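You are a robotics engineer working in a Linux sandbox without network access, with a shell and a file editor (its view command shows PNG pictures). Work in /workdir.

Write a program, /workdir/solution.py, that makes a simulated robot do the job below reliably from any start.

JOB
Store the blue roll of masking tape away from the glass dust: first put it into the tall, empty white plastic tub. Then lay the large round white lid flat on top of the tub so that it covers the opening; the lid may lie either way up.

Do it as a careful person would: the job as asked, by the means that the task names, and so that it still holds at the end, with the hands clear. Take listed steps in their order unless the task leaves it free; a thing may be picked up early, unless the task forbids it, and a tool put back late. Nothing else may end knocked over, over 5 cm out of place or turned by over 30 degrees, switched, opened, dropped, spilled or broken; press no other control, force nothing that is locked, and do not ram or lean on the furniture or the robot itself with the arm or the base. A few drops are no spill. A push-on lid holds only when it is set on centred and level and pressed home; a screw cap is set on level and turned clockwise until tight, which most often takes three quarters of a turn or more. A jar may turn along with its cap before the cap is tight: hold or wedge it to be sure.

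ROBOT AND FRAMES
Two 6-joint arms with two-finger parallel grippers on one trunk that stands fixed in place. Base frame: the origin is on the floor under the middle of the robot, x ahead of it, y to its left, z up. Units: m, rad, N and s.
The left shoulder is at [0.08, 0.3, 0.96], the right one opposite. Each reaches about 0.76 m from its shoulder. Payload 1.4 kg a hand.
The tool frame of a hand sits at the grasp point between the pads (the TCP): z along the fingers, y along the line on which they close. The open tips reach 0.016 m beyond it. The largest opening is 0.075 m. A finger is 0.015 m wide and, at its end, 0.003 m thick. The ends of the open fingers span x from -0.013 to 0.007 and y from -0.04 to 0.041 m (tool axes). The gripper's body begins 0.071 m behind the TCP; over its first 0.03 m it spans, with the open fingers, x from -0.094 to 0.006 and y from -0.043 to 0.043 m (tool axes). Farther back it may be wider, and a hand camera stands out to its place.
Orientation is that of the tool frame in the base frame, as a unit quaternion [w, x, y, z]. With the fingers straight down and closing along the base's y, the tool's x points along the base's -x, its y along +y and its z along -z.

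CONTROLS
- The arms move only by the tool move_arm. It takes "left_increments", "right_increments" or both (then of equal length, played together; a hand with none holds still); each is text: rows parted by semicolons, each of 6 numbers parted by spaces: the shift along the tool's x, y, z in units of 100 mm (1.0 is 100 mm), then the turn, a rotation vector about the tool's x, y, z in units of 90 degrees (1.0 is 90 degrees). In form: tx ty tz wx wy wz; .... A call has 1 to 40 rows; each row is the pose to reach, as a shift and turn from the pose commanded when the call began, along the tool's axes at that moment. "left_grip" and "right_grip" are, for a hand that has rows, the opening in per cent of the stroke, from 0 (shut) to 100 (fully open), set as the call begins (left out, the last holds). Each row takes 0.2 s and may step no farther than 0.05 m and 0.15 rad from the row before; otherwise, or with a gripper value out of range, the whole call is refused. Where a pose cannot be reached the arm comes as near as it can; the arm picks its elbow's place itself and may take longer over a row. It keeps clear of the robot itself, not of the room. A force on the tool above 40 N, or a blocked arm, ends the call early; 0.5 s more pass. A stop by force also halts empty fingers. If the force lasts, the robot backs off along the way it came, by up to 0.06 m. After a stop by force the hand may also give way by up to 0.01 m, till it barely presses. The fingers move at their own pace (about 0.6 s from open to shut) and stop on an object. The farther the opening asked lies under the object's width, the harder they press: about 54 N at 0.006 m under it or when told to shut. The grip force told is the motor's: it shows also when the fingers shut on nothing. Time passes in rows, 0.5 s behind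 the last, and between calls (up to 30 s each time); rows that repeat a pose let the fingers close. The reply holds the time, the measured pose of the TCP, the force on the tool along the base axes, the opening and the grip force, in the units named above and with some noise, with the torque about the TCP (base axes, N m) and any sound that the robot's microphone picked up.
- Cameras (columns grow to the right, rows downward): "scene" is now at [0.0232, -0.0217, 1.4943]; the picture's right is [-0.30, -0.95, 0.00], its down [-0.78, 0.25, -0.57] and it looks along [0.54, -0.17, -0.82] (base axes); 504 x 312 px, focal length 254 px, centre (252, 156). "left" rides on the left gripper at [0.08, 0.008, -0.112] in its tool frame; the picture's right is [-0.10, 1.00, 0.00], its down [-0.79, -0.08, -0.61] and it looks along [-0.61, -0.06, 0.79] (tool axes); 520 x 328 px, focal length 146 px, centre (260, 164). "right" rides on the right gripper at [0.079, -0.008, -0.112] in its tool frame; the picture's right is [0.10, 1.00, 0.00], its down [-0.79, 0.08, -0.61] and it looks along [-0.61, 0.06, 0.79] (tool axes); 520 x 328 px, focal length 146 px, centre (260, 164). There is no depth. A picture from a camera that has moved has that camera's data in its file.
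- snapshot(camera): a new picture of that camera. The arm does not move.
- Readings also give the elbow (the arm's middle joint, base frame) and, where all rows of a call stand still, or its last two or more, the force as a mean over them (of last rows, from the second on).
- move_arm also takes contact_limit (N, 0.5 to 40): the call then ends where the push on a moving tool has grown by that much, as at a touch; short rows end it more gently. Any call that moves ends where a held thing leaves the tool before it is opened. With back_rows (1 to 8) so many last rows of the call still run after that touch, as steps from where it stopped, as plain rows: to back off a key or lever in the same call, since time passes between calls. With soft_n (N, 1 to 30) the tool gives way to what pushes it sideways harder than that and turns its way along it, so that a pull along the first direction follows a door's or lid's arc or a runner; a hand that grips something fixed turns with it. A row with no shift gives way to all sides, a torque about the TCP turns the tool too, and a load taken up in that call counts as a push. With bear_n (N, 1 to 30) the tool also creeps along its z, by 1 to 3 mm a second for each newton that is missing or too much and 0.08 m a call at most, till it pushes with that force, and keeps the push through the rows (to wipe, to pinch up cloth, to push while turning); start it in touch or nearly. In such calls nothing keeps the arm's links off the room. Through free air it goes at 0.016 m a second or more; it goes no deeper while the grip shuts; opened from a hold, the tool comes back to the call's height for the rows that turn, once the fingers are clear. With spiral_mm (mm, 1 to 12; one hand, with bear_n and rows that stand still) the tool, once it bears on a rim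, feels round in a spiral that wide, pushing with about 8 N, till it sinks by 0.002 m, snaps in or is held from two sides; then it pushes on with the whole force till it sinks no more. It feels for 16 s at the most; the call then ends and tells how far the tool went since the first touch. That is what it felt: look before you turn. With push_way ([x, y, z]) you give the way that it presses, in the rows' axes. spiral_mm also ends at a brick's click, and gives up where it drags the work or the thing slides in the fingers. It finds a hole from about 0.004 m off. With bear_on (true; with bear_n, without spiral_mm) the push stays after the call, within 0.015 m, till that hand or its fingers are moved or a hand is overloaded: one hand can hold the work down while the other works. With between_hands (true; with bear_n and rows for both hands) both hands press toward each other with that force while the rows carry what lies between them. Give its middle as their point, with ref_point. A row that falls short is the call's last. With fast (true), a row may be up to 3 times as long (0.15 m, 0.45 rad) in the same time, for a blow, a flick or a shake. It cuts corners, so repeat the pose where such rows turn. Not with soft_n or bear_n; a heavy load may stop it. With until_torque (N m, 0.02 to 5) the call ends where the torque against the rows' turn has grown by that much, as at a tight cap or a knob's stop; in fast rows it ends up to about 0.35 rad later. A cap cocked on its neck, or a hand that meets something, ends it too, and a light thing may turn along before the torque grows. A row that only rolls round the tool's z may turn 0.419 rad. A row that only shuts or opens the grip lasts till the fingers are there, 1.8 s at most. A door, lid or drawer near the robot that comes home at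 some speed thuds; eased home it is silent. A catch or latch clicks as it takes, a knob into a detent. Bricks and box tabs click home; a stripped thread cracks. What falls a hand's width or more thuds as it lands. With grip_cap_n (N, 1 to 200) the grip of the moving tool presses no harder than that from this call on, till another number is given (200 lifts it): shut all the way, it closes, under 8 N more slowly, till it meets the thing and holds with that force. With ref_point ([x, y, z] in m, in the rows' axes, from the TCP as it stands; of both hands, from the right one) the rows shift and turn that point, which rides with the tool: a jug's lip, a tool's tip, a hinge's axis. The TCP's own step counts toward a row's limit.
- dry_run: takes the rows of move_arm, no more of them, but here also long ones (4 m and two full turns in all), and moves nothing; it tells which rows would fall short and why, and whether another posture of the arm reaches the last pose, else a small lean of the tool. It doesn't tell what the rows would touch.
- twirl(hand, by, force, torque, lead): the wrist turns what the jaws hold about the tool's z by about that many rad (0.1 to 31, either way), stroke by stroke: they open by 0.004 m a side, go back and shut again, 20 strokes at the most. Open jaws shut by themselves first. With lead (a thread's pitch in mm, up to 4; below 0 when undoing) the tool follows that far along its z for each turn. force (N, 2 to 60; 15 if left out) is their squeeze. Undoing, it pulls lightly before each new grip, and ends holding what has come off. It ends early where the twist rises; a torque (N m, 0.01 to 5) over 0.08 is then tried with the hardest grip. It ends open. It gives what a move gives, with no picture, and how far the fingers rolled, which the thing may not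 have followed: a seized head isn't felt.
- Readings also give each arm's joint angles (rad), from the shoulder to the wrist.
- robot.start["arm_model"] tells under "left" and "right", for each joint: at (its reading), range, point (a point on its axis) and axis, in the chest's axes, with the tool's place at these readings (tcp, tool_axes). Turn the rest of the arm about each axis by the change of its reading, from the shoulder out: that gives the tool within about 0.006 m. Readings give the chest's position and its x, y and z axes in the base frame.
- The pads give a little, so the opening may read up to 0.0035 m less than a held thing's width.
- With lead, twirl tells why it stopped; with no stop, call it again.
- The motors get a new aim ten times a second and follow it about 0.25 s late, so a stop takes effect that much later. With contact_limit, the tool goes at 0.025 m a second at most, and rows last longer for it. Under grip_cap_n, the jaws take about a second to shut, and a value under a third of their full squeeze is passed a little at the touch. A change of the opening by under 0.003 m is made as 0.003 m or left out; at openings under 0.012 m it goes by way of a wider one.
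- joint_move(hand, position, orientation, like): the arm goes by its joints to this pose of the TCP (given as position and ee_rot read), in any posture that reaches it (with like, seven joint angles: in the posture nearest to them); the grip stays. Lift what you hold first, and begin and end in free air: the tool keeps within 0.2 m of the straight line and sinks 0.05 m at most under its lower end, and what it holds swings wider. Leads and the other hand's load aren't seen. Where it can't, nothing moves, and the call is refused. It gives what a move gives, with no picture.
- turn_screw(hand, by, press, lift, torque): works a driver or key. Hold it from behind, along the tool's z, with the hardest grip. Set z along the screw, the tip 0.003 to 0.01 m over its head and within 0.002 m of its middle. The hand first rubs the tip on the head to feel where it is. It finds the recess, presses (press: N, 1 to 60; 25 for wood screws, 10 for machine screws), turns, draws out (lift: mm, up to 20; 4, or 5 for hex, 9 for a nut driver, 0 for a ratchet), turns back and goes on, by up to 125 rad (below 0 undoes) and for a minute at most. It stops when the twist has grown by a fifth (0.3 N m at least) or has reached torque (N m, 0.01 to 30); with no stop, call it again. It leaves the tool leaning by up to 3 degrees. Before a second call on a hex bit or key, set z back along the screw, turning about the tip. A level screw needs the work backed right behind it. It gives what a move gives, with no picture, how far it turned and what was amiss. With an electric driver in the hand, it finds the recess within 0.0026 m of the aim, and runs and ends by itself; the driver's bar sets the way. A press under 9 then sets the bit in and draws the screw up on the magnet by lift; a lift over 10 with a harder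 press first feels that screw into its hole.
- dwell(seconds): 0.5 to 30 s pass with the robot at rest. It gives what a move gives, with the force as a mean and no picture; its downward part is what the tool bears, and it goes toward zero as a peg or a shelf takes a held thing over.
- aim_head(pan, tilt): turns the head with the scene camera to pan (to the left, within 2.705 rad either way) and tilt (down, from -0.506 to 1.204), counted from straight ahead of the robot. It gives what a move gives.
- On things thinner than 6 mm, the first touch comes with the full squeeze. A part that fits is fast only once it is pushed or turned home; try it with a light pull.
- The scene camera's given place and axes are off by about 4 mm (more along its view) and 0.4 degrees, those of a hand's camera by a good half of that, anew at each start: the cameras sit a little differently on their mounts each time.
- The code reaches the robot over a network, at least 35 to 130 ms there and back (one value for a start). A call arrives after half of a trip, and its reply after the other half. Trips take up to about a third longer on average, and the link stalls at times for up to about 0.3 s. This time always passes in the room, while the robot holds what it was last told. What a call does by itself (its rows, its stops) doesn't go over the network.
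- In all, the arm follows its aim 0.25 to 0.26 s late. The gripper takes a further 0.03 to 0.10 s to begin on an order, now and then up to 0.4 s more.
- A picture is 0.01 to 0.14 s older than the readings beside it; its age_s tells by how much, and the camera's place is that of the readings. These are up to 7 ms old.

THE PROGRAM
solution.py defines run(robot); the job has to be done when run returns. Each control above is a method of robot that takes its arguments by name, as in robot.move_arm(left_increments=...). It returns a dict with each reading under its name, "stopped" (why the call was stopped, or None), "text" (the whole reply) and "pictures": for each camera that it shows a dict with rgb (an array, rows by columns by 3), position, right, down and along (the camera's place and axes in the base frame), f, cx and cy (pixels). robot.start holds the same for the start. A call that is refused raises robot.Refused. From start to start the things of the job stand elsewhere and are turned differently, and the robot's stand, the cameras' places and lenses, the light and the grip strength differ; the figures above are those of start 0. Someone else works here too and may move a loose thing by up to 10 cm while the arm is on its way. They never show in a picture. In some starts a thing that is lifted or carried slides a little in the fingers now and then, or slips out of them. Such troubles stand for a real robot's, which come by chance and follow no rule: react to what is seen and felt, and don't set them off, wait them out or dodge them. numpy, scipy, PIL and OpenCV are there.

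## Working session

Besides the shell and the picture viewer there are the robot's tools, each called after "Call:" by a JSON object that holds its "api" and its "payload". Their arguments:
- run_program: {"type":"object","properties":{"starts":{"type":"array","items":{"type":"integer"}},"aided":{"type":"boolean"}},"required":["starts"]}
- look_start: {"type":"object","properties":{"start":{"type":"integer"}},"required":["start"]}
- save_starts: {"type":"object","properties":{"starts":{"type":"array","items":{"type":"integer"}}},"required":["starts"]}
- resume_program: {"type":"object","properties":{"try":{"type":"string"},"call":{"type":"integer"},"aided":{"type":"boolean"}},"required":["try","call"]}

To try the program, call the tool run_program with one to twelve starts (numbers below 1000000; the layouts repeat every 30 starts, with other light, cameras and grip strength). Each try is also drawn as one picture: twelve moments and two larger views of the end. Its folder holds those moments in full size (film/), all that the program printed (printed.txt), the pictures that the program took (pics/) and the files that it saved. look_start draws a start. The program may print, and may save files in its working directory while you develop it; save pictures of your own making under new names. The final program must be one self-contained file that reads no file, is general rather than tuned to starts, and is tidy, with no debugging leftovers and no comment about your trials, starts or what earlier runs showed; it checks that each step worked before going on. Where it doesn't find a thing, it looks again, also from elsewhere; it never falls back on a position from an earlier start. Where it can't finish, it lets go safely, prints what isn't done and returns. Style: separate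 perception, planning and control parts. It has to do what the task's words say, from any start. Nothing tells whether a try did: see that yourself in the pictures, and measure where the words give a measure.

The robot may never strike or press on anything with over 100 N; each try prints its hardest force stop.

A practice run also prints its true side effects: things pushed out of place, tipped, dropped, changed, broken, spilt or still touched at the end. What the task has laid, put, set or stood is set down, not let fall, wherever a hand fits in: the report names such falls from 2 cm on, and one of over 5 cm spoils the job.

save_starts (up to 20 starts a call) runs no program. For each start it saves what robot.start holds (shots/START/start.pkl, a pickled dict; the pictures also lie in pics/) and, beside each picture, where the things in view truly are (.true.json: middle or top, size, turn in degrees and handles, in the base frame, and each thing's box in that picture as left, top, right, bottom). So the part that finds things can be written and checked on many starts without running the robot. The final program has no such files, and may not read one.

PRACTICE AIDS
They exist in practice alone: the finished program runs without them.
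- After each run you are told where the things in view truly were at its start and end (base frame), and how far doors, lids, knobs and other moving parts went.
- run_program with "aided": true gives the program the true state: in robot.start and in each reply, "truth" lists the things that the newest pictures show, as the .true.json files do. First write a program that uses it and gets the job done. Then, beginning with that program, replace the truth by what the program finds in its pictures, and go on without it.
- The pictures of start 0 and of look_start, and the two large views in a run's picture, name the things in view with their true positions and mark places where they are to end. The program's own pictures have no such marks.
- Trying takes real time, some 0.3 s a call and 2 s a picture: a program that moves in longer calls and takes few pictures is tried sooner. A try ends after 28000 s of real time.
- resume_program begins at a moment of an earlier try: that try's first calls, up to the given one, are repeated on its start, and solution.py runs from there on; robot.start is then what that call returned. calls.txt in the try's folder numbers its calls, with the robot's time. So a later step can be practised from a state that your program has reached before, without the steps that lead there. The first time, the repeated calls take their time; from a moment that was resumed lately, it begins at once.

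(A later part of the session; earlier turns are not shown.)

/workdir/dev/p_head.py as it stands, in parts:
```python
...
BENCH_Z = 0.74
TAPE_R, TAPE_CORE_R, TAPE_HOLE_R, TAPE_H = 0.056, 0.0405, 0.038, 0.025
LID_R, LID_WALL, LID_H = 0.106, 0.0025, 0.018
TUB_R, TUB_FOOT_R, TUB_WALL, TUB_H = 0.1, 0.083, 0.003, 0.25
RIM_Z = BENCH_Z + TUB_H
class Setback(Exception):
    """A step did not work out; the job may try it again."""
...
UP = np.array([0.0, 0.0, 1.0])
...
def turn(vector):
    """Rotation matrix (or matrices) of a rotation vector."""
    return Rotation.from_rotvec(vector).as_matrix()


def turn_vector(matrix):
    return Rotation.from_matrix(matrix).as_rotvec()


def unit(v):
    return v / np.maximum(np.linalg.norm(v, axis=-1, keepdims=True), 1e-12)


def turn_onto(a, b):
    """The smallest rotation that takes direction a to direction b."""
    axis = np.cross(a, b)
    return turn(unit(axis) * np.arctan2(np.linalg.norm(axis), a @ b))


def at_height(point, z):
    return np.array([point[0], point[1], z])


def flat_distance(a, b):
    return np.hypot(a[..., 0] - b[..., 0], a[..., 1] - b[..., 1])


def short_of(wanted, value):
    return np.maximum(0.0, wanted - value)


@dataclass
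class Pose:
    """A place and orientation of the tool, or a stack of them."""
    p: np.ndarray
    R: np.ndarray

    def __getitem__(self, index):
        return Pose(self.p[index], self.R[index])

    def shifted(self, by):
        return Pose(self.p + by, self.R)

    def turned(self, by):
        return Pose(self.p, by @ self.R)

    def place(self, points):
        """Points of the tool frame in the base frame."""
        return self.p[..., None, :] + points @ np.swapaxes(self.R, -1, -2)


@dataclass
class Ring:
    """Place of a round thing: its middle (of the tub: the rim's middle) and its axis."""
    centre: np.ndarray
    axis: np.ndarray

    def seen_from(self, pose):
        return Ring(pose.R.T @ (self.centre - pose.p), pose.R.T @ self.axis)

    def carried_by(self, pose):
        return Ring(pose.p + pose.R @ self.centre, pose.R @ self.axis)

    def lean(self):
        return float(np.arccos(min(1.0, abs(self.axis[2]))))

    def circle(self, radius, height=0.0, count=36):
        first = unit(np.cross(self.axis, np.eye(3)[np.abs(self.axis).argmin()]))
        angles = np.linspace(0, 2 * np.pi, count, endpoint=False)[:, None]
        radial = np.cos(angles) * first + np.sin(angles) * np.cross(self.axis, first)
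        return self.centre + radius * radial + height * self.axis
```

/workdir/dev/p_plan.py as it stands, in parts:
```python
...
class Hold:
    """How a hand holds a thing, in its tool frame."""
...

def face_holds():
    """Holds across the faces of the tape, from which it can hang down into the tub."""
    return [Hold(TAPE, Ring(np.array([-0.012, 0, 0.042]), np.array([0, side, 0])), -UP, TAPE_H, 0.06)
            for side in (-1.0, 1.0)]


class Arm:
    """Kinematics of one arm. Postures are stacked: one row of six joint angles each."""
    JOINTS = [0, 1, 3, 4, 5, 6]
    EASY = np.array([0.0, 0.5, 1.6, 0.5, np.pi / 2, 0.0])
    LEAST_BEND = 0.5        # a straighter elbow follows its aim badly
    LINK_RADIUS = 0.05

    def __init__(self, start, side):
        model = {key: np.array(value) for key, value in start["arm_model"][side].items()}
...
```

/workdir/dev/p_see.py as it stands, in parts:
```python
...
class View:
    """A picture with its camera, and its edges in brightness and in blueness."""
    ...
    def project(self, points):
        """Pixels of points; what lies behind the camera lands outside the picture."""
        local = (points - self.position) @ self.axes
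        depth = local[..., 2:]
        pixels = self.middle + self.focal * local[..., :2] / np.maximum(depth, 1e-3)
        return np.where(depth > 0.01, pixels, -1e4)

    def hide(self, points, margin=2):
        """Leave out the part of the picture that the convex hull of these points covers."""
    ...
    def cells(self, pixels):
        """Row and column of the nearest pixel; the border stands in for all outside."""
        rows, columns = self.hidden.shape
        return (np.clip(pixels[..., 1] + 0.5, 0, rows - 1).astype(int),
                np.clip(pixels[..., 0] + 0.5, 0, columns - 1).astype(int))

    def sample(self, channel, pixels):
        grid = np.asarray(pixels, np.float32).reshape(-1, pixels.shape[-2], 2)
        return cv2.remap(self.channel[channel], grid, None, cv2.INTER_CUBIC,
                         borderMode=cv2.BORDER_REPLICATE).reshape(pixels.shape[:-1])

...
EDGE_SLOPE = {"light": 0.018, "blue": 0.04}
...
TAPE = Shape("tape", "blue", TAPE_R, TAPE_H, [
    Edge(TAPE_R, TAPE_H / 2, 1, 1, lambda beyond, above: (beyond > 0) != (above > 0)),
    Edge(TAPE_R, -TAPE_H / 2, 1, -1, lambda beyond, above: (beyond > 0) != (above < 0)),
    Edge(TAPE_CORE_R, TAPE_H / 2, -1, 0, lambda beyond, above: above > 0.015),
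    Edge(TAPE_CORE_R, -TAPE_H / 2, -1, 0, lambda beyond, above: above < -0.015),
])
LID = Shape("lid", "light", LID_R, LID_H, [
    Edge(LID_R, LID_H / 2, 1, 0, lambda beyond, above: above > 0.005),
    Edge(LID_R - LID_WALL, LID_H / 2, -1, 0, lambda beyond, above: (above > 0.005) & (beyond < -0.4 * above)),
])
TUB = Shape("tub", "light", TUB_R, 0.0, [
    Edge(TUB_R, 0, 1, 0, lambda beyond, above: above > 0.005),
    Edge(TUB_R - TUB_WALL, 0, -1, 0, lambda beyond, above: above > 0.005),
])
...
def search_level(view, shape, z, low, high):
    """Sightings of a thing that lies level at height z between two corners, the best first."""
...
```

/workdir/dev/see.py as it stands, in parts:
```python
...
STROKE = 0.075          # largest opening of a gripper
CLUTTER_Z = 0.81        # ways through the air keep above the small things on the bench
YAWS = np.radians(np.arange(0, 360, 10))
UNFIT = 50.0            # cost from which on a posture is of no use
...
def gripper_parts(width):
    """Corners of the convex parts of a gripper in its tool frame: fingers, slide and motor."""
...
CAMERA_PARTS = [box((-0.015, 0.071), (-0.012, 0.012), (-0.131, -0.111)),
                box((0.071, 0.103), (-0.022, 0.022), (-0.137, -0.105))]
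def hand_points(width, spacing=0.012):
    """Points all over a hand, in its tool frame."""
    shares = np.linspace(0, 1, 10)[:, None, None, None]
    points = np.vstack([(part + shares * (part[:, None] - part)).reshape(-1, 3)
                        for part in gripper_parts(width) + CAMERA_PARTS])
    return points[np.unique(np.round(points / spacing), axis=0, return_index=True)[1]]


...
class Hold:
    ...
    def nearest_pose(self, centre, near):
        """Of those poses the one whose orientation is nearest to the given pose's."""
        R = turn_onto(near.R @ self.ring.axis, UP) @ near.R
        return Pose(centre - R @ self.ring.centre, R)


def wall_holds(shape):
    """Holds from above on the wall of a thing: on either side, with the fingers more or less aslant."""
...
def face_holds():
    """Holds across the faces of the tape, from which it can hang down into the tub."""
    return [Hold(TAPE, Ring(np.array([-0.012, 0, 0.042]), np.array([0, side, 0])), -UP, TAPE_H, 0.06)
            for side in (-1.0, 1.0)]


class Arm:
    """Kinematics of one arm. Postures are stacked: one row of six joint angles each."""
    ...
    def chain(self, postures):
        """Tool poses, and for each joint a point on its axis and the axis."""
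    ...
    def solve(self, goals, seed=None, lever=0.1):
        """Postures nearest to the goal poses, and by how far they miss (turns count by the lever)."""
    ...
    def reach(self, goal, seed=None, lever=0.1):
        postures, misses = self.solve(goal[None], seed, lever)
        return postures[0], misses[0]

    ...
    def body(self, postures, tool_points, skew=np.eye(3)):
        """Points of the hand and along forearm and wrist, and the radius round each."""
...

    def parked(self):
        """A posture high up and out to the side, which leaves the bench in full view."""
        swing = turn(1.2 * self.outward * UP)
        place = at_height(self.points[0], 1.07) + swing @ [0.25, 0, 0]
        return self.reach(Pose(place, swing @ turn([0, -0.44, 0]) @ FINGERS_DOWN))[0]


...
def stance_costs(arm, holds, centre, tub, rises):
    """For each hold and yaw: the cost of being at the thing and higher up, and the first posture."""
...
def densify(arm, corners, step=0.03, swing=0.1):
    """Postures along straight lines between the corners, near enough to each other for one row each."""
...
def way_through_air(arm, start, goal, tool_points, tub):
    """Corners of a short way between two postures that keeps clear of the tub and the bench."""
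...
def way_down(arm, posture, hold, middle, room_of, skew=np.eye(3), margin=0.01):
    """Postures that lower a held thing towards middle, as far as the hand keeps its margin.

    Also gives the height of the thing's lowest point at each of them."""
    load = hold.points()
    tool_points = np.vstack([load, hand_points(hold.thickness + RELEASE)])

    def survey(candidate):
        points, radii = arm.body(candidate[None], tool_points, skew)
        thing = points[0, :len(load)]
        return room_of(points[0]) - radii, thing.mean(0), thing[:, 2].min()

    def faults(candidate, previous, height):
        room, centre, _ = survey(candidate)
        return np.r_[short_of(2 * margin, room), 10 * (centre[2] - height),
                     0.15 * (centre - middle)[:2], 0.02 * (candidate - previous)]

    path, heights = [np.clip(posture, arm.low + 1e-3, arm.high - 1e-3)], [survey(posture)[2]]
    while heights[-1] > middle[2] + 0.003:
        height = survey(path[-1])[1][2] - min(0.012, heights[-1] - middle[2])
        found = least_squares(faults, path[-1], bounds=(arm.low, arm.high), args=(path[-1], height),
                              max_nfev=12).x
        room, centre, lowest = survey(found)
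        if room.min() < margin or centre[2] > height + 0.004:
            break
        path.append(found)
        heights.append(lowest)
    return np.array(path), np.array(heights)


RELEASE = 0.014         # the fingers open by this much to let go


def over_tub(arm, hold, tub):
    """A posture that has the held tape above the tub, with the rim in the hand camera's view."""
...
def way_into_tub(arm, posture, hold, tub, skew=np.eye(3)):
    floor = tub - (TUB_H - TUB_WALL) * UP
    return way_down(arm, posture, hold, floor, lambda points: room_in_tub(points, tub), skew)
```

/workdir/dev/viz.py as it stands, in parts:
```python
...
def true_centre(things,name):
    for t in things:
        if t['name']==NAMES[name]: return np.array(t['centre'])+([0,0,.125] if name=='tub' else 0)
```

```bash
cd /workdir/dev; python3 - <<'EOF'
s=open('p_see.py').read()
s+='''

def has_colour(view, shape, ring):
    """Share of a thing's top that stands out from the picture as it should: as blue, or as light."""
    shares = (0.8, 0.87, 0.94) if shape is TAPE else (0.3, 0.6, 0.8)
    pixels = view.project(np.vstack([ring.circle(share * shape.radius, shape.height / 2) for share in shares]))
    return np.mean(view.sample(shape.channel, pixels) > np.median(view.channel[shape.channel]) + 0.2)


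def find_level(view, shape, z, low=(0.05, -0.75), high=(0.85, 0.75)):
    """The thing where it lies level with its middle at height z, or None."""
    rated = [(fit.score * has_colour(view, shape, fit.ring), fit.ring)
             for fit in search_level(view, shape, z, low, high)]
    rating, ring = max(rated, key=lambda pair: pair[0], default=(0, None))
    return ring if rating > 0.45 else None


def find_near(view, shape, expected, pivot, shift=0.008, swing=0.06):
    """The thing about where it is expected, or None."""
    fit = search_near(view, shape, expected, pivot, shift, swing)
    return fit.ring if fit.score > 0.5 else None


def blue_share(view, ring, radius):
    """Share of blue in the part of the picture that a disc covers."""
    pixels = view.project(np.vstack([ring.circle(r, count=int(2000 * r)) for r in np.linspace(0.005, radius, 25)]))
    return np.mean(view.sample("blue", pixels) > np.median(view.channel["blue"]) + 0.2)


def clutter(view, places):
    """For places on the bench, how busy the picture is round them: 0 where it is bare, up to 1."""
    light = view.channel["light"]
    slope = np.hypot(cv2.Sobel(light, cv2.CV_32F, 1, 0), cv2.Sobel(light, cv2.CV_32F, 0, 1)) / 8
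    return cv2.blur(np.float32(slope > 2 * EDGE_SLOPE["light"]), (5, 5))[view.cells(view.project(places))]
'''
open('p_see.py','w').write(s)

s=open('p_plan.py').read()
s=s.replace('''    def parked(self):
        """A posture high up and out to the side, which leaves the bench in full view."""
        swing = turn(1.2 * self.outward * UP)
''','''    def drawn_in(self, aside=1.2):
        """A posture high up near the shoulder; turned aside, it leaves the bench in full view."""
        swing = turn(aside * self.outward * UP)
''')
s=s.replace('''    while heights[-1] > middle[2] + 0.003:
        height = survey(path[-1])[1][2] - min(0.012, heights[-1] - middle[2])
        found = least_squares(faults, path[-1], bounds=(arm.low, arm.high), args=(path[-1], height),
                              max_nfev=12).x
        room, centre, lowest = survey(found)
        if room.min() < margin or centre[2] > height + 0.004:
            break
        path.append(found)
        heights.append(lowest)
''','''    for step in (0.012, 0.004):
        while heights[-1] > middle[2] + 0.003:
            height = survey(path[-1])[1][2] - min(step, heights[-1] - middle[2])
            found = least_squares(faults, path[-1], bounds=(arm.low, arm.high), args=(path[-1], height),
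                                  max_nfev=12).x
            room, centre, lowest = survey(found)
            if room.min() < margin or centre[2] > height + step / 3:
                break
            path.append(found)
            heights.append(lowest)
''')
s=s.replace('''RELEASE = 0.014         # the fingers open by this much to let go


''','')
s=s.replace('''CLUTTER_Z =''','''RELEASE = 0.014         # the fingers open by this much to let go
CLUTTER_Z =''')
s+='''

@dataclass
class Pick:
    """A way for one arm to take a thing from where it lies."""
    side: str
    hold: Hold
    posture: np.ndarray
    cost: float

    def can_pass_on(self):
        """Whether the thing sticks out of the hand towards the other arm."""
        return (self.hold.ring.centre[1] < 0) == (self.side == "left")


@dataclass
class Plan:
    """Who picks a thing up, and who brings it to the tub in which hold."""
    pick: Pick
    carrier: str
    hold: Hold
    cost: float


def picks(arms, shape, centre, tub, busy):
    """For each arm and hold the best way to take a thing. busy(places) tells where the bench isn't bare."""
    holds, found = wall_holds(shape), []
    for side, arm in arms.items():
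        on_tub = centre[2] > tub[2]
        costs, postures = stance_costs(arm, holds, centre, tub, (0.03, 0.06) if on_tub else (0.0, 0.1))
        for hold, cost, options in zip(holds, costs, postures):
            outward = unit(at_height(hold.poses(centre, YAWS).p - centre, 0))
            if not on_tub:
                cost = cost + 2 * busy(at_height(centre, BENCH_Z) + (shape.radius + 0.025) * outward)
            if cost.min() < UNFIT:
                found.append(Pick(side, hold, options[cost.argmin()], cost.min()))
    return found


def cheapest(options, what):
    best = min(options, key=lambda option: option.cost, default=None)
    if best is None or best.cost >= UNFIT:
        raise Setback(f"no arm reaches {what}")
    return best


def plan_tape(arms, tape, tub, busy):
    """The plan that lets the tape go lowest in the tub."""
    options, plans = picks(arms, TAPE, tape, tub, busy), []
    for side, arm in arms.items():
        own = [pick for pick in options if pick.side == side]
        passed = [pick for pick in options if pick.side != side and pick.can_pass_on()]
        for choice, holds in ((own, None), (passed, face_holds())):
            if choice:
                pick = cheapest(choice, "the tape")
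                for hold in holds or [pick.hold]:
                    lowest = way_into_tub(arm, over_tub(arm, hold, tub), hold, tub)[1][-1]
                    cost = pick.cost + 100 * (lowest - BENCH_Z) + UNFIT * (lowest > tub[2] - 0.03)
                    plans.append(Plan(pick, side, hold, cost))
    return cheapest(plans, "both the tape and the tub")


def seat_costs(arm, holds, tub):
    return stance_costs(arm, holds, tub + LID_H / 2 * UP, tub, (0.06, 0.03))


def plan_lid(arms, lid, tub, busy):
    """The easiest plan for the lid; it changes hands only where one arm can't do it all."""
    options, holds, plans = picks(arms, LID, lid, tub, busy), wall_holds(LID), []
    for side, arm in arms.items():
        for hold, cost in zip(holds, seat_costs(arm, holds, tub)[0].min(1)):
            faces_other_arm = Pick(side, hold, None, 0).can_pass_on()
            for pick in options:
                if pick.side == side and np.allclose(pick.hold.ring.centre, hold.ring.centre):
                    plans.append(Plan(pick, side, hold, pick.cost + cost))
                elif pick.side != side and pick.can_pass_on() and faces_other_arm:
                    plans.append(Plan(pick, side, hold, pick.cost + cost + 15))
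    return cheapest(plans, "both the lid and the tub")


def meeting(giver, given, taker, taken, origin, tub):
    """Postures in which two arms both hold a thing, above the bench between its place and the tub."""
    giver_hand, taker_hand = hand_points(given.opening), hand_points(taken.opening)
    pairs = []
    for height in (0.93, 1.08):
        for share in np.arange(0, 0.7, 0.12):
            centre = at_height(origin + share * (tub - origin), height)
            (give,), (give_postures,) = stance_costs(giver, [given], centre, tub, (0.0, 0.05))
            (take,), (take_postures,) = stance_costs(taker, [taken], centre, tub, (0.0, 0.07))
            sides = [unit(at_height(hold.poses(centre, YAWS).p - centre, 0)) for hold in (given, taken)]
            costs = give[:, None] + take + 2 * (1 + sides[0] @ sides[1].T) + share + 4 * (height - 0.93)
            pairs += [(costs[i, k], give_postures[i], take_postures[k]) for i, k in np.argwhere(costs < UNFIT)]
    for _, give, take in sorted(pairs, key=lambda pair: pair[0])[:400]:
        (first,), first_radii = giver.body(give[None], giver_hand)
        (second,), second_radii = taker.body(take[None], taker_hand)
        distances, nearest = cKDTree(first).query(second)
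        if (distances - first_radii[nearest] - second_radii).min() > 0.04:
            return give, take
    raise Setback("the hands can't meet")
'''
open('p_plan.py','w').write(s)
EOF
cat > p_ctl.py <<'EOF'


# ----------------------------------------------------------------------------- control

class Rig:
    """The robot: its newest readings, its hands and its cameras."""

    def __init__(self, robot):
        self.robot = robot
        self.readings = robot.start
        self.head = None
        self.hands = {side: Hand(self, side) for side in ("left", "right")}
        self.arms = {side: hand.arm for side, hand in self.hands.items()}

    def move(self, **order):
        try:
            self.readings = self.robot.move_arm(**order)
        except self.robot.Refused as refusal:
            raise Setback(f"a move was refused ({refusal})") from None
        return self.readings["stopped"]

    def view(self, camera):
        """A new picture, without the parts that the grippers cover."""
        view = View(self.robot.snapshot(camera=camera)["pictures"][camera])
        for hand in self.hands.values():
            for part in gripper_parts(hand.width) + ([] if hand.side == camera else CAMERA_PARTS):
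                view.hide(hand.pose.place(part))
        return view

    def head_view(self, pan, tilt):
        if self.head != (pan, tilt):
            self.readings = self.robot.aim_head(pan=pan, tilt=tilt)
            self.head = (pan, tilt)
        return self.view("scene")


class Hand:
    """One arm with its gripper. It remembers what it holds and its way back into free air."""
    PLAY = np.radians([0.2, 0.62, 0.55, 0.35, 0.25, 0.3])    # friction keeps the joints this far behind
    MOST_ROWS = 40

    def __init__(self, rig, side):
        self.rig, self.side = rig, side
        self.arm = Arm(rig.robot.start, side)
        self.lead = np.zeros(6)     # of the joints' aims over their readings
        self.hold = None
        self.way_back = []

    @property
    def posture(self):
        return np.array(self.rig.readings[self.side + "_joint angles"])[Arm.JOINTS]

    @property
    def pose(self):
        return self.arm.pose(self.posture)

    @property
    def width(self):
        return self.rig.readings[self.side + "_width"]

    def grips(self, hold):
        return max(0.001, hold.thickness - 0.006) < self.width < hold.thickness + 0.005

    def set_opening(self, width):
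        """Open to this width, or shut on what is there with 0."""
        self.rig.move(**{self.side + "_increments": "0 0 0 0 0 0; 0 0 0 0 0 0",
                         self.side + "_grip": float(np.clip(100 * width / STROKE, 0, 100))})

    def follow(self, corners, step=0.03):
        """Move through these postures, aiming each joint ahead by its play."""
        path = densify(self.arm, [self.posture, *corners], step)
        path = np.vstack([path[1:], path[-1]])
        for part in np.array_split(path, 1 + (len(path) - 1) // self.MOST_ROWS):
            aims = [self.posture + self.lead]
            for before, after in zip([self.posture, *part], part):
                self.lead = np.clip(self.lead + 5 * (after - before), -self.PLAY, self.PLAY)
                aims.append(after + self.lead)
            poses = self.arm.chain(np.array(aims))[0]
            rows = np.hstack([(poses.p[1:] - poses.p[0]) @ poses.R[0] / 0.1,
                              turn_vector(poses.R[0].T @ poses.R[1:]) / (np.pi / 2)])
            stopped = self.rig.move(**{self.side + "_increments": "; ".join(
                " ".join(f"{value:.5f}" for value in row) for row in rows)})
            self.lead = np.clip(aims[-1] - self.posture, -self.PLAY, self.PLAY) * (not stopped)
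            if self.hold and not self.grips(self.hold):
                lost, self.hold = self.hold, None
                raise Setback(f"the {lost.shape.name} left the {self.side} hand")
            if stopped:
                raise Setback(f"the {self.side} arm was stopped ({stopped})")
            if np.linalg.norm(self.pose.p - self.arm.pose(part[-1]).p) > 0.025:
                raise Setback(f"the {self.side} arm fell short of its aim")

    def line_to(self, goal):
        """Postures along the straight line to a pose nearby; where they must, they give up some of its turn."""
        here = self.pose
        shares = np.linspace(0, 1, 2 + int(np.linalg.norm(goal.p - here.p) / 0.025))[1:, None]
        line = Pose(here.p + shares * (goal.p - here.p), turn(shares * turn_vector(goal.R @ here.R.T)) @ here.R)
        postures, misses = self.arm.solve(line, self.posture, lever=0.03)
        if misses.max() > 0.008:
            raise Setback(f"the {self.side} arm can't reach its aim")
        return postures

    def slide_to(self, goal, step=0.015):
        self.follow(self.line_to(goal), step)

    def travel(self, posture, tub):
        """Go to a posture far off, clear of the tub and the bench."""
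        points = hand_points(self.width, 0.03)
        if self.hold:
            points = np.vstack([points, self.hold.points()])
        self.follow(way_through_air(self.arm, self.posture, posture, points, tub))

    def mark_way_out(self, shift):
        """Note the straight way out by this shift, for draw_back."""
        self.way_back = list(self.line_to(self.pose.shifted(shift)))

    def draw_back(self):
        way, self.way_back = self.way_back, []
        if way:
            self.follow(way, 0.02)

    def rise(self):
        """From an unknown place near or in the tub: go up first, then tilt the hand out over the rim."""
        start = self.pose
        self.set_opening(0.03)
        if start.p[2] < RIM_Z + 0.04:
            steps = [start.shifted([-0.012, 0, 0.04]), start.shifted([-0.02, 0, 0.08]),
                     start.shifted([-0.03, 0, 0.17]).turned(turn([0, -0.3, 0]))]
            self.follow([self.arm.reach(step, self.posture)[0] for step in steps], 0.02)
EOF
cat > p_job.py <<'EOF'


# --------------------------------------------------------------------------------- job

HEAD_ANGLES = [(0.0, 0.95), (0.5, 1.0), (-0.5, 1.0)]
TRIES = 6
LID_TOLERANCE = 0.006


class Job:
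    def __init__(self, robot):
        self.rig = Rig(robot)
        self.hands = self.rig.hands
        self.tub = None         # middle of its rim, as the head camera sees it
        self.plan = None        # for the thing in hand
        self.origin = None      # where that thing lay

    # Looking.

    def overviews(self):
        """Pictures of the bench: from the head in several directions, then from the free hands."""
        for pan, tilt in HEAD_ANGLES:
            yield self.rig.head_view(pan, tilt)
        for hand in self.hands.values():
            if not hand.hold:
                hand.follow([hand.arm.drawn_in(-0.3)])
                view = self.rig.view(hand.side)
                hand.follow([hand.arm.drawn_in()])
                yield view

    def search(self, *things):
        """Middles of things that lie level, given as (shape, height), and the picture of the last found."""
        found = {}
        for view in self.overviews():
            for shape, z in things:
                if shape.name not in found and (ring := find_level(view, shape, z)):
                    found[shape.name] = ring.centre, view
            if len(found) == len(things):
                break
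        return [found.get(shape.name, (None, None)) for shape, _ in things]

    def sight(self, hand, view, shape, centre, skew):
        """Find a level thing near centre in a hand's picture. Gives its middle and the hand's skew:
        the turn by which the hand truly differs from its readings, told by the thing's seeming lean."""
        pivot = hand.pose.p
        expected = Ring(pivot + skew.T @ (centre - pivot), skew.T @ UP)
        ring = find_near(view, shape, expected, pivot)
        if ring is None:
            raise Setback(f"the {shape.name} isn't where it was")
        skew = turn_onto(ring.axis, UP)
        return pivot + skew @ (ring.centre - pivot), skew

    def check_hold(self, hand):
        """Measure how the thing sits in the hand. Gives the picture, without the part that the thing covers."""
        view, hold, pose = self.rig.view(hand.side), hand.hold, hand.pose
        ring = find_near(view, hold.shape, hold.ring.carried_by(pose), pose.p, shift=0.004)
        if ring is not None:
            hand.hold = replace(hold, ring=ring.seen_from(pose))
        view.hide(pose.place(hand.hold.points()))
        return view

    # Taking things.

    def take(self, hand, hold, posture):
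        """Close in on a thing by sight and grip it; posture is about where the hand will be then."""
        aim, skew = hand.arm.pose(posture), np.eye(3)
        centre = hold.ring.carried_by(aim).centre
        hand.set_opening(hold.opening)
        stand = aim.shifted(aim.R @ (0.05 * hold.way_out + 0.06 * hold.ring.axis))
        hand.travel(hand.arm.reach(stand, posture, lever=0.03)[0], self.tub)
        for back in (0.045, 0.012):
            seen, skew = self.sight(hand, self.rig.view(hand.side), hold.shape, centre, skew)
            if flat_distance(seen, centre) > 0.04:
                raise Setback(f"the {hold.shape.name} has moved")
            centre = seen
            goal = hold.nearest_pose(centre, aim).turned(skew.T)
            hand.slide_to(goal.shifted(back * aim.R @ hold.way_out))
        hand.mark_way_out(0.05 * aim.R @ hold.way_out)
        hand.slide_to(goal, 0.006)
        hand.set_opening(0)
        if not hand.grips(hold):
            raise Setback(f"the {self_name(hand)} missed the {hold.shape.name}")
        hand.hold = hold

    def pick_up(self, plan):
        self.plan = plan
        hand = self.hands[plan.pick.side]
        self.take(hand, plan.pick.hold, plan.pick.posture)
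        self.origin = hand.hold.ring.carried_by(hand.pose).centre
        hand.mark_way_out(0.1 * UP if self.origin[2] < RIM_Z else 0.05 * UP)
        hand.draw_back()
        self.check_hold(hand)

    def holder(self):
        return next((hand for hand in self.hands.values() if hand.hold), None)

    def carrier(self):
        """The hand that is to bring the thing to the tub; the other one passes it on first if it has it."""
        giver, taker = self.holder(), self.hands[self.plan.carrier]
        if giver is not taker:
            give, take = meeting(giver.arm, giver.hold, taker.arm, self.plan.hold, self.origin, self.tub)
            giver.travel(give, self.tub)
            self.take(taker, self.plan.hold, take)
            taker.way_back = []
            giver.mark_way_out(0.06 * UP)
            self.let_go(giver, giver.hold.opening)
            self.park(giver)
        return taker

    def let_go(self, hand, opening):
        hand.hold = None
        hand.set_opening(opening)
        hand.draw_back()

    def park(self, hand):
        if self.tub is None:
            hand.follow([hand.arm.drawn_in()])
        else:
            hand.travel(hand.arm.drawn_in(), self.tub)

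    # The steps.

    def clear_view(self):
        for hand in self.hands.values():
            hand.rise()
            self.park(hand)

    def stow_tape(self):
        if self.holder():
            self.find_tub()
        else:
            (tub, _), (tape, view) = self.search((TUB, RIM_Z), (TAPE, BENCH_Z + TAPE_H / 2))
            self.note_tub(tub)
            if tape is None:
                hand = min(self.hands.values(), key=lambda h: flat_distance(h.arm.points[0], self.tub))
                hand.travel(over_tub(hand.arm, face_holds()[0], self.tub), self.tub)
                return self.check_tape_in_tub(hand, self.tub, np.eye(3))
            self.pick_up(plan_tape(self.rig.arms, tape, self.tub, lambda places: clutter(view, places)))
        self.lower_into_tub(self.carrier())

    def note_tub(self, tub):
        if tub is None:
            raise Setback("the tub is nowhere to be seen")
        self.tub = tub

    def find_tub(self):
        self.note_tub(self.search((TUB, RIM_Z))[0][0])

    def lower_into_tub(self, hand):
        above = over_tub(hand.arm, hand.hold, self.tub)
        hand.travel(above, self.tub)
        tub, skew = seen_from_above = self.sight(hand, self.check_hold(hand), TUB, self.tub, np.eye(3))
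        for down_to in (RIM_Z - 0.04, BENCH_Z):
            path, heights = way_into_tub(hand.arm, hand.posture, hand.hold, tub, skew)
            if heights[-1] > tub[2] - 0.02:
                raise Setback("the hand finds no way into the tub")
            path = path[:1 + np.count_nonzero(heights[1:] > down_to)]
            hand.way_back = [*path[::-1], *hand.way_back]
            hand.follow(path, 0.012)
            if down_to > BENCH_Z:
                tub, skew = self.sight(hand, self.check_hold(hand), TUB, tub, skew)
        self.let_go(hand, hand.hold.thickness + RELEASE)
        self.check_tape_in_tub(hand, *seen_from_above)

    def check_tape_in_tub(self, hand, tub, skew):
        """Look down into the tub, and park the hand."""
        view, pivot = self.rig.view(hand.side), hand.pose.p
        tub, skew = self.sight(hand, view, TUB, tub, skew)
        opening = Ring(pivot + skew.T @ (tub - pivot), skew.T @ UP)
        if blue_share(view, opening, 0.9 * TUB_R) < 0.005:
            raise Setback("the tape isn't seen in the tub")
        self.park(hand)

    def cover_tub(self):
        if self.holder():
            self.find_tub()
        else:
            (tub, _), (lid, view) = self.search((TUB, RIM_Z), (LID, BENCH_Z + LID_H / 2))
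            if lid is None:
                lid, view = self.search((LID, RIM_Z + LID_H / 2))[0]
                if lid is None:
                    raise Setback("the lid is nowhere to be seen")
                if flat_distance(lid, self.tub) < LID_TOLERANCE:
                    return
            else:
                self.note_tub(tub)
            self.pick_up(plan_lid(self.rig.arms, lid, self.tub, lambda places: clutter(view, places)))
        self.lay_on_tub(self.carrier())
        lid = find_level(self.rig.head_view(*HEAD_ANGLES[0]), LID, RIM_Z + LID_H / 2)
        if lid is None or flat_distance(lid.centre, self.tub) > LID_TOLERANCE:
            raise Setback("the lid doesn't lie on the middle of the tub")

    def lay_on_tub(self, hand):
        (costs,), (postures,) = seat_costs(hand.arm, [hand.hold], self.tub)
        aim = hand.arm.pose(postures[costs.argmin()])
        hand.travel(postures[costs.argmin()], self.tub)
        tub, skew = self.tub, np.eye(3)
        for gap in (0.06, 0.035, 0.01):
            tub, skew = self.sight(hand, self.check_hold(hand), TUB, tub, skew)
            goal = hand.hold.nearest_pose(tub + LID_H / 2 * UP, aim).turned(skew.T)
            hand.slide_to(goal.shifted(gap * UP))
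        hand.mark_way_out(0.05 * UP)
        hand.slide_to(goal, 0.005)
        self.let_go(hand, hand.hold.thickness + RELEASE)
        self.park(hand)

    # Trying again, and giving up.

    def recover(self):
        """Bring the hands back into free air; they keep what they hold."""
        for hand in sorted(self.hands.values(), key=lambda h: h.hold is not None):
            if not hand.hold and hand.way_back:
                hand.set_opening(max(hand.width, 0.04))
            hand.draw_back()
            self.park(hand)

    def attempt(self, step):
        """Do a step, and after a setback try again from a new look."""
        for count in range(TRIES):
            try:
                if count:
                    self.recover()
                step()
                return True
            except Setback as setback:
                print(f"Setback: {setback}.")
        return False


def self_name(hand):
    return hand.side + " hand"


def run(robot):
    job = Job(robot)
    if not (job.attempt(job.clear_view) and job.attempt(job.stow_tape)):
        print("Not done: the tape is not in the tub, and the lid is not on it.")
    elif not job.attempt(job.cover_tub):
        print("Not done: the tape is in the tub, but the lid does not cover it.")
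    else:
        print("Done: the tape is in the tub and the lid covers it.")
EOF
cat > p_dbg.py <<'EOF'


# ---- development hooks
import pickle, time
np.set_printoptions(precision=1, suppress=True, linewidth=200)
LOG = []; LINES = []; TRUTH = {}; STATE = {}
NAMES = {'tape': 'masking tape', 'lid': 'kiln wash tub lid', 'tub': 'kiln wash tub'}
def say(*a):
    LINES.append('%5.1f ' % STATE['rig'].readings['t'] + ' '.join(str(x) for x in a))
def note_truth(r):
    for t in r.get('truth') or []:
        for k, n in NAMES.items():
            if t['name'] == n: TRUTH[k] = np.array(t['centre']) + ([0, 0, .125] if k == 'tub' else 0)
_init = Rig.__init__
def init(self, robot):
    _init(self, robot); STATE['rig'] = self; STATE['n'] = 0; STATE['arm_model'] = {k: robot.start[k] for k in ('arm_model', 'chest position', 'chest axes')}
    snap = robot.snapshot
    class Proxy:
        def __getattr__(s, k): return getattr(robot, k)
        def snapshot(s, camera):
            r = snap(camera=camera); note_truth(r); STATE['n'] += 1
            LOG.append(dict(kind='pic', n=STATE['n'], camera=camera, pic=r['pictures'][camera], truth=r.get('truth'), readings={k: v for k, v in self.readings.items() if k not in ('pictures', 'arm_model')}))
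            return r
    self.robot = Proxy()
Rig.__init__ = init
_move = Rig.move
def move(self, **o):
    s = _move(self, **o); r = self.readings
    if 'heard' in r['text']: say('HEARD', [l for l in r['text'].split('\n') if 'heard' in l])
    if s: say('STOP', s)
    for h in ('left', 'right'):
        if h + '_grip' in o: say('grip', h, round(o[h + '_grip']), 'w', r[h + '_width'], 'F', r[h + '_ft_force'])
    return s
Rig.move = move
_follow = Hand.follow
def follow(self, corners, step=0.03):
    try: _follow(self, corners, step)
    finally:
        g = self.arm.pose(corners[-1]); p = self.pose
        say('move', self.side, 'to', g.p * 1000, 'err', (p.p - g.p) * 1000, np.degrees(self.posture - corners[-1]), 'w', self.width, 'F', self.rig.readings[self.side + '_ft_force'])
Hand.follow = follow
_near = search_near
def search_near(view, shape, expected, pivot, shift, swing, *a, **k):
    f = _near(view, shape, expected, pivot, shift, swing, *a, **k)
    LOG.append(dict(kind='near', n=STATE['n'], shape=shape.name, hidden=np.packbits(view.hidden), expected=(expected.centre, expected.axis), pivot=pivot, shift=shift, swing=swing, ring=(f.ring.centre, f.ring.axis), agreement=f.agreement, in_view=f.in_view))
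    say('  pic', STATE['n'], 'near', shape.name, 'score %.2f agr %.2f view %.2f' % (f.score, f.agreement, f.in_view), 'd', (f.ring.centre - expected.centre) * 1000, 'dlean %.1f' % np.degrees(np.arccos(min(1, f.ring.axis @ expected.axis))))
    return f
_level = find_level
def find_level(view, shape, z, *a, **k):
    r = _level(view, shape, z, *a, **k)
    say('  pic', STATE['n'], 'level', shape.name, z, None if r is None else r.centre * 1000, '' if r is None or shape.name not in TRUTH else 'err %s' % ((r.centre - TRUTH[shape.name]) * 1000))
    return r
_sight = Job.sight
def sight(self, hand, view, shape, *a, **k):
    c, skew = _sight(self, hand, view, shape, *a, **k)
    say('  sight', shape.name, c * 1000, 'skew', np.degrees(turn_vector(skew)), 'err %s' % ((c - TRUTH[shape.name]) * 1000) if shape.name in TRUTH else '')
    return c, skew
Job.sight = sight
_check = Job.check_hold
def check_hold(self, hand):
    v = _check(self, hand); say('  hold', hand.hold.shape.name, hand.hold.ring.centre * 1000, hand.hold.ring.axis * 100, 'truth %s' % (TRUTH[hand.hold.shape.name] * 1000) if hand.hold.shape.name in TRUTH else ''); return v
Job.check_hold = check_hold
_pick = Job.pick_up
def pick_up(self, plan):
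    say('PLAN', plan.pick.hold.shape.name, plan.pick.side, plan.pick.hold.ring.centre * 1000, 'slant %.0f' % np.degrees(np.arcsin(-plan.pick.hold.ring.axis[0])), 'q', np.degrees(plan.pick.posture), 'carrier', plan.carrier, plan.hold.ring.axis, 'cost %.1f %.1f' % (plan.pick.cost, plan.cost)); _pick(self, plan)
Job.pick_up = pick_up
_blue = blue_share
def blue_share(*a):
    b = _blue(*a); say('  blue %.3f' % b); return b
blue_share = blue_share
_print = print
def print(*a):
    say('PRINT', *a); _print(*a)
_run = run
def run(robot):
    try: _run(robot)
    finally:
        open('trace.txt', 'w').write('\n'.join(LINES) + '\n'); pickle.dump((STATE['arm_model'], LOG), open('log.pkl', 'wb'))
EOF
cat > build.sh <<'EOF'
#!/bin/sh
cd /workdir/dev
cat p_head.py p_see.py p_plan.py p_ctl.py p_job.py > see.py
if [ "$1" = final ]; then cp see.py ../solution.py; else cat see.py p_dbg.py > ../solution.py; fi
python3 -m py_compile ../solution.py && wc -l see.py
EOF
chmod +x build.sh; ./build.sh
cat > t10.py <<'EOF'
import time,see as S
from viz import *
np.set_printoptions(precision=2,suppress=True,linewidth=200)
for i in [0,2,11,14,16,19,21,22,25,28]:
    s=pickle.load(open(f'../shots/{i}/start.pkl','rb')); T=sum([json.load(open(f'../shots/{i}/pics/000_{c}.true.json'))['things'] for c in ('scene','left','right')],[])
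    tape,lid,tub=[true_centre(T,n) for n in ('tape','lid','tub')]
    A={h:S.Arm(s,h) for h in ('left','right')}; v=S.View(s['pictures']['scene']); busy=lambda p:S.clutter(v,p)
    t0=time.time(); P=S.plan_tape(A,tape,tub,busy)
    d=lambda P:'%s s%+.0f sl%.0f c%.1f -> %s %s c%.1f'%(P.pick.side,np.sign(P.pick.hold.ring.centre[1]),np.degrees(np.arcsin(-P.pick.hold.ring.axis[0])),P.pick.cost,P.carrier,P.hold.ring.axis,P.cost)
    print(i,tape[:2],lid[:2],tub[:2],'TAPE',d(P),'%.1fs'%(time.time()-t0)); t0=time.time()
    if P.carrier!=P.pick.side:
        g,t=S.meeting(A[P.pick.side],P.pick.hold,A[P.carrier],P.hold,tape,tub); print('   meet',g,t,A[P.carrier].pose(t).p,'%.1fs'%(time.time()-t0)); t0=time.time()
    P=S.plan_lid(A,lid,tub,busy); print('   LID',d(P),P.pick.posture,'%.1fs'%(time.time()-t0))
EOF
python3 t10.py
```

```text
1099 see.pyTraceback (most recent call last):
  File "/workdir/dev/t10.py", line 8, in <module>
    t0=time.time(); P=S.plan_tape(A,tape,tub,busy)
                      ~~~~~~~~~~~^^^^^^^^^^^^^^^^^
  File "/workdir/dev/see.py", line 680, in plan_tape
    options, plans = picks(arms, TAPE, tape, tub, busy), []
                     ~~~~~^^^^^^^^^^^^^^^^^^^^^^^^^^^^^
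  File "/workdir/dev/see.py", line 663, in picks
    outward = unit(at_height(hold.poses(centre, YAWS).p - centre, 0))
                   ~~~~~~~~~^^^^^^^^^^^^^^^^^^^^^^^^^^^^^^^^^^^^^^^^
  File "/workdir/dev/see.py", line 52, in at_height
    return np.array([point[0], point[1], z])
           ~~~~~~~~^^^^^^^^^^^^^^^^^^^^^^^^^
ValueError: setting an array element with a sequence. The requested array has an inhomogeneous shape after 1 dimensions. The detected shape was (3,) + inhomogeneous part.
```

```bash
cd /workdir/dev; python3 - <<'EOF'
s=open('p_head.py').read()
s=s.replace("    return np.array([point[0], point[1], z])","    return point * [1, 1, 0] + z * UP")
open('p_head.py','w').write(s)
EOF
./build.sh; wc -l p_*.py; python3 t10.py
```

```text
1099 see.py
  128 p_ctl.py
   78 p_dbg.py
  104 p_head.py
  241 p_job.py
  369 p_plan.py
  257 p_see.py
 1177 total
0 [0.52 0.12] [ 0.51 -0.09] [ 0.5  -0.37] TAPE left s-1 sl25 c0.0 -> right [ 0. -1.  0.] c5.5 1.6sTraceback (most recent call last):
  File "/workdir/dev/t10.py", line 12, in <module>
    g,t=S.meeting(A[P.pick.side],P.pick.hold,A[P.carrier],P.hold,tape,tub); print('   meet',g,t,A[P.carrier].pose(t).p,'%.1fs'%(time.time()-t0)); t0=time.time()
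        ~~~~~~~~~^^^^^^^^^^^^^^^^^^^^^^^^^^^^^^^^^^^^^^^^^^^^^^^^^^^^^^^^^
  File "/workdir/dev/see.py", line 730, in meeting
    raise Setback("the hands can't meet")
see.Setback: the hands can't meet
```

```bash
cd /workdir/dev; cat > t11.py <<'EOF'
import time,see as S
from viz import *
from see import *
np.set_printoptions(precision=2,suppress=True,linewidth=200)
i=0
s=pickle.load(open(f'../shots/{i}/start.pkl','rb')); T=sum([json.load(open(f'../shots/{i}/pics/000_{c}.true.json'))['things'] for c in ('scene','left','right')],[])
tape,lid,tub=[true_centre(T,n) for n in ('tape','lid','tub')]
A={h:S.Arm(s,h) for h in ('left','right')}; v=S.View(s['pictures']['scene']); busy=lambda p:S.clutter(v,p)
P=S.plan_tape(A,tape,tub,busy)
for z in (.93,1.08):
  c=at_height(tape,z)
  (give,),(gp,)=stance_costs(A['left'],[P.pick.hold],c,tub,(0,.05)); (take,),(tp,)=stance_costs(A['right'],[P.hold],c,tub,(0,.07))
  print(give,take,sep='\n')
  g,t=gp[give.argmin()],tp[take.argmin()]; print(g,t)
  (a,),ra=A['left'].body(g[None],hand_points(.045)); (b,),rb=A['right'].body(t[None],hand_points(.06)); d,n=cKDTree(a).query(b); print((d-ra[n]-rb).min())
EOF
python3 t11.py
```

```text
[  0.04   0.09   0.19   0.37   0.69   1.31  51.65  52.4  102.65 103.73 104.18 104.62 103.63 103.61 103.61 103.63 104.41 103.73 103.82 103.96 104.24 104.65 104.84 104.27 103.66 103.23 102.96 102.75
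 103.04 102.83  52.38  51.42   1.22   0.36   0.08   0.03]
[105.58 105.55 106.05 105.84 105.86 105.58 105.64   3.71   2.11   1.36   0.97   0.66   0.47   0.41   0.43   0.55   0.75   1.06   1.5    2.62 104.02 106.23 107.07 106.37 105.95 106.05 108.76 107.61
 106.88 104.88 104.78 104.17 105.54 105.57 105.57 105.58]
[0.28 0.63 1.16 0.91 1.62 0.1 ] [ 0.83  0.81  2.01 -1.24  1.7  -1.57]
0.025956584318852127
[102.65 102.96 103.1  102.93 102.58 103.03 102.96 103.66 102.24 103.11 103.77 103.76 104.48 104.47 103.78 103.83 103.94 104.04 104.13 104.2  104.23 105.2  104.95 103.84 103.09 102.82 103.58 103.52
 103.46 103.4  103.35 103.3  103.26 103.22 102.68 102.42]
[106.48 106.44 106.4  106.79 106.61 105.86 106.72  55.04   2.19   1.36   0.97   0.64   0.4    0.26   0.26   0.4    0.66   1.04   1.5    2.62 104.02 106.33 105.85 105.6  105.5  105.47 108.98 108.98
 108.72 107.92 105.31 107.29 107.38 106.51 106.5  106.41]
[0.45 0.46 0.89 1.48 2.   1.73] [ 0.74  0.39  1.93 -0.75  1.44 -1.57]
0.010060604226136603
```

```bash
cd /workdir/dev; cat >> t11.py <<'EOF'
c=at_height(tape,.93)
for hold in face_holds():
  (give,),(gp,)=stance_costs(A['left'],[P.pick.hold],c,tub,(0,.05)); (take,),(tp,)=stance_costs(A['right'],[hold],c,tub,(0,.07))
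  for i in (0,35,34,33,32):
    for k in np.argsort(take)[:1]:
      ha,hb=hand_points(.045),hand_points(.06)
      (a,),ra=A['left'].body(gp[i][None],ha); (b,),rb=A['right'].body(tp[k][None],hb); d,n=cKDTree(a).query(b); d=d-ra[n]-rb; j=d.argmin()
      print(i,k,'%.3f'%d.min(),ha[n[j]]*100,hb[j]*100)
EOF
python3 t11.py | tail -10
```

```text
0 13 0.023 [ 1.2  -5.05 -5.  ] [-2.71 -3.23  0.13]
35 13 0.026 [ 1.2  -5.05 -5.  ] [-2.71 -3.23  0.13]
34 13 0.030 [ 1.2  -5.05 -5.  ] [-2.71 -3.23  0.13]
33 13 0.033 [ 0.53 -4.22 -2.8 ] [-0.8 -3.3  1.6]
32 13 0.035 [ 0.53 -4.22 -2.8 ] [-0.8 -3.3  1.6]
0 31 0.013 [ 0.76 -4.43 -3.53] [0.53 3.27 1.6 ]
35 31 0.015 [ 0.76 -4.43 -3.53] [0.7 3.3 1.6]
34 31 0.018 [ 0.76 -4.43 -3.53] [0.7 3.3 1.6]
33 31 0.022 [ 0.76 -4.43 -3.53] [0.7 3.3 1.6]
32 31 0.026 [ 0.76 -4.43 -3.53] [0.7 3.3 1.6]
```

```bash
cd /workdir/dev; python3 - <<'EOF'
s=open('p_plan.py').read()
a=s.index('def face_holds'); b=s.index('class Arm')
s=s[:a]+'''def face_hold(arm):
    """A hold across the faces of the tape, from which it can hang down into the tub."""
    return Hold(TAPE, Ring(np.array([-0.012, 0, 0.043]), np.array([0.0, arm.outward, 0])), -UP, TAPE_H, 0.056)


'''+s[b:]
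a=s.index('        for choice, holds in (('); b=s.index('    return cheapest(plans, "both the tape')
s=s[:a]+'''        for choice in filter(None, (own, passed)):
            pick = cheapest(choice, "the tape")
            hold = pick.hold if choice is own else face_hold(arm)
            lowest = way_into_tub(arm, over_tub(arm, hold, tub), hold, tub)[1][-1]
            cost = pick.cost + 100 * (lowest - BENCH_Z) + UNFIT * (lowest > tub[2] - 0.03)
            plans.append(Plan(pick, side, hold, cost))
'''+s[b:]
s=s.replace("hand_points(given.opening), hand_points(taken.opening)","hand_points(given.thickness + RELEASE), hand_points(taken.opening)")
a=s.index('    for _, give, take in sorted(pairs')
s=s[:a]+'''    best, least = None, UNFIT
    for cost, give, take in sorted(pairs, key=lambda pair: pair[0])[:300]:
        if cost < least:
            (first,), first_radii = giver.body(give[None], giver_hand)
            (second,), second_radii = taker.body(take[None], taker_hand)
            distances, nearest = cKDTree(first).query(second)
            room = (distances - first_radii[nearest] - second_radii).min()
            cost += 1e4 * short_of(0.04, room) ** 2 + UNFIT * (room < 0.015)
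            if cost < least:
                best, least = (give, take), cost
    if best is None:
        raise Setback("the hands can't meet")
    return best
'''
open('p_plan.py','w').write(s)
s=open('p_job.py').read()
s=s.replace("face_holds()[0]","face_hold(hand.arm)")
s=s.replace("self.let_go(giver, giver.hold.opening)","self.let_go(giver)").replace("self.let_go(hand, hand.hold.thickness + RELEASE)","self.let_go(hand)")
s=s.replace('''    def let_go(self, hand, opening):
        hand.hold = None
        hand.set_opening(opening)
''','''    def let_go(self, hand):
        hold, hand.hold = hand.hold, None
        hand.set_opening(hold.thickness + RELEASE)
''')
s=s.replace('{self_name(hand)}','{hand.side} hand').replace('''def self_name(hand):
    return hand.side + " hand"


''','')
open('p_job.py','w').write(s)
EOF
./build.sh; python3 t10.py
```

```text
1099 see.py
0 [0.52 0.12] [ 0.51 -0.09] [ 0.5  -0.37] TAPE left s-1 sl25 c0.0 -> right [ 0. -1.  0.] c5.5 1.0s
   meet [ 0.27  0.67  1.1   0.93  1.54 -0.07] [ 0.74  0.79  2.04 -1.26  1.44 -1.57] [0.5  0.08 0.93] 0.6s
   LID right s-1 sl30 c0.1 -> right [-0.5   0.   -0.87] c0.4 [0.66 0.81 1.63 0.18 1.64 0.12] 0.5s
2 [0.54 0.3 ] [0.59 0.07] [ 0.57 -0.23] TAPE left s-1 sl25 c0.6 -> right [ 0. -1.  0.] c6.1 0.6s
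   meet [-0.11  0.65  1.13  0.94  1.45 -0.26] [ 0.9   1.2   1.14 -0.76  1.42 -1.57] [0.53 0.26 0.93] 0.5s
   LID right s-1 sl40 c0.7 -> right [-0.64  0.   -0.77] c1.3 [ 0.76  1.2   0.94  0.3   1.5  -0.09] 0.5s
11 [0.47 0.12] [ 0.48 -0.12] [ 0.47 -0.42] TAPE left s-1 sl25 c0.0 -> right [ 0. -1.  0.] c5.5 1.1s
   meet [ 0.3   0.5   1.37  0.84  1.48 -0.21] [ 0.93  0.74  2.17 -1.34  1.8  -1.57] [0.45 0.08 0.93] 0.5s
   LID right s-1 sl30 c0.1 -> right [-0.5   0.   -0.87] c0.4 [0.65 0.75 1.75 0.14 1.72 0.26] 0.5s
14 [0.56 0.22] [ 0.48 -0.02] [ 0.44 -0.31] TAPE left s-1 sl25 c0.0 -> right [ 0. -1.  0.] c5.5 0.8s
   meet [0.08 0.68 1.08 0.94 1.6  0.07] [ 0.76  1.02  1.51 -0.97  1.29 -1.57] [0.55 0.17 0.93] 0.6s
   LID right s-1 sl30 c0.1 -> right [-0.5   0.   -0.87] c0.4 [0.81 0.89 1.48 0.27 1.71 0.25] 0.5s
16 [0.51 0.18] [ 0.56 -0.04] [ 0.53 -0.45] TAPE left s-1 sl20 c0.1 -> right [ 0. -1.  0.] c5.5 1.0s
   meet [ 0.17  0.62  1.17  1.    1.57 -0.01] [ 0.77  0.86  1.88 -1.17  1.3  -1.57] [0.5  0.13 0.93] 0.6s
   LID right s+1 sl30 c0.1 -> right [-0.5   0.   -0.87] c0.6 [ 0.29  1.05  1.17  0.4   1.54 -0.05] 0.5s
19 [0.27 0.21] [0.45 0.05] [ 0.62 -0.15] TAPE left s-1 sl20 c0.1 -> right [ 0. -1.  0.] c8.7 1.2s
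   meet [ 0.19 -0.34  2.26  0.87  1.58  0.02] [ 1.34  0.68  2.32 -1.43  1.87 -1.57] [0.26 0.17 0.93] 0.5s
   LID right s-1 sl45 c0.9 -> right [-0.71  0.   -0.71] c1.9 [ 0.95  0.78  1.85 -0.28  1.63  0.06] 0.5s
21 [0.22 0.48] [0.35 0.27] [0.59 0.05] TAPE left s+1 sl20 c0.0 -> left [-0.34  0.   -0.94] c11.6 0.7s
   LID left s+1 sl45 c1.2 -> left [-0.71  0.   -0.71] c2.5 [ 0.57  0.41  2.57 -0.47  2.07  0.58] 0.5s
22 [0.56 0.14] [ 0.5  -0.11] [ 0.44 -0.47] TAPE left s-1 sl25 c0.0 -> right [ 0. -1.  0.] c5.5 1.1s
   meet [0.25 0.74 0.99 0.99 1.67 0.23] [ 0.64  0.88  1.84 -1.15  1.16 -1.57] [0.54 0.09 0.93] 0.5s
   LID right s-1 sl30 c0.1 -> right [-0.5   0.   -0.87] c0.3 [ 0.62  0.71  1.83  0.08  1.53 -0.07] 0.5s
25 [0.52 0.28] [0.51 0.04] [ 0.54 -0.28] TAPE left s-1 sl25 c0.8 -> right [ 0. -1.  0.] c6.2 0.8s
   meet [-0.07  0.55  1.29  0.87  1.47 -0.23] [ 0.9   1.09  1.36 -0.89  1.43 -1.57] [0.51 0.24 0.93] 0.5s
   LID right s+1 sl30 c0.1 -> right [-0.5   0.   -0.87] c0.5 [0.49 0.91 1.44 0.29 1.73 0.28] 0.5s
28 [0.49 0.08] [ 0.53 -0.13] [ 0.55 -0.41] TAPE left s-1 sl25 c0.0 -> right [ 0. -1.  0.] c5.5 1.0s
   meet [ 0.36  0.65  1.14  0.92  1.5  -0.15] [ 0.82  0.72  2.24 -1.38  1.69 -1.57] [0.47 0.05 0.93] 0.5s
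   LID right s-1 sl35 c0.3 -> right [-0.57  0.   -0.82] c0.7 [ 0.56  0.77  1.77 -0.    1.59  0.03] 0.5s
```

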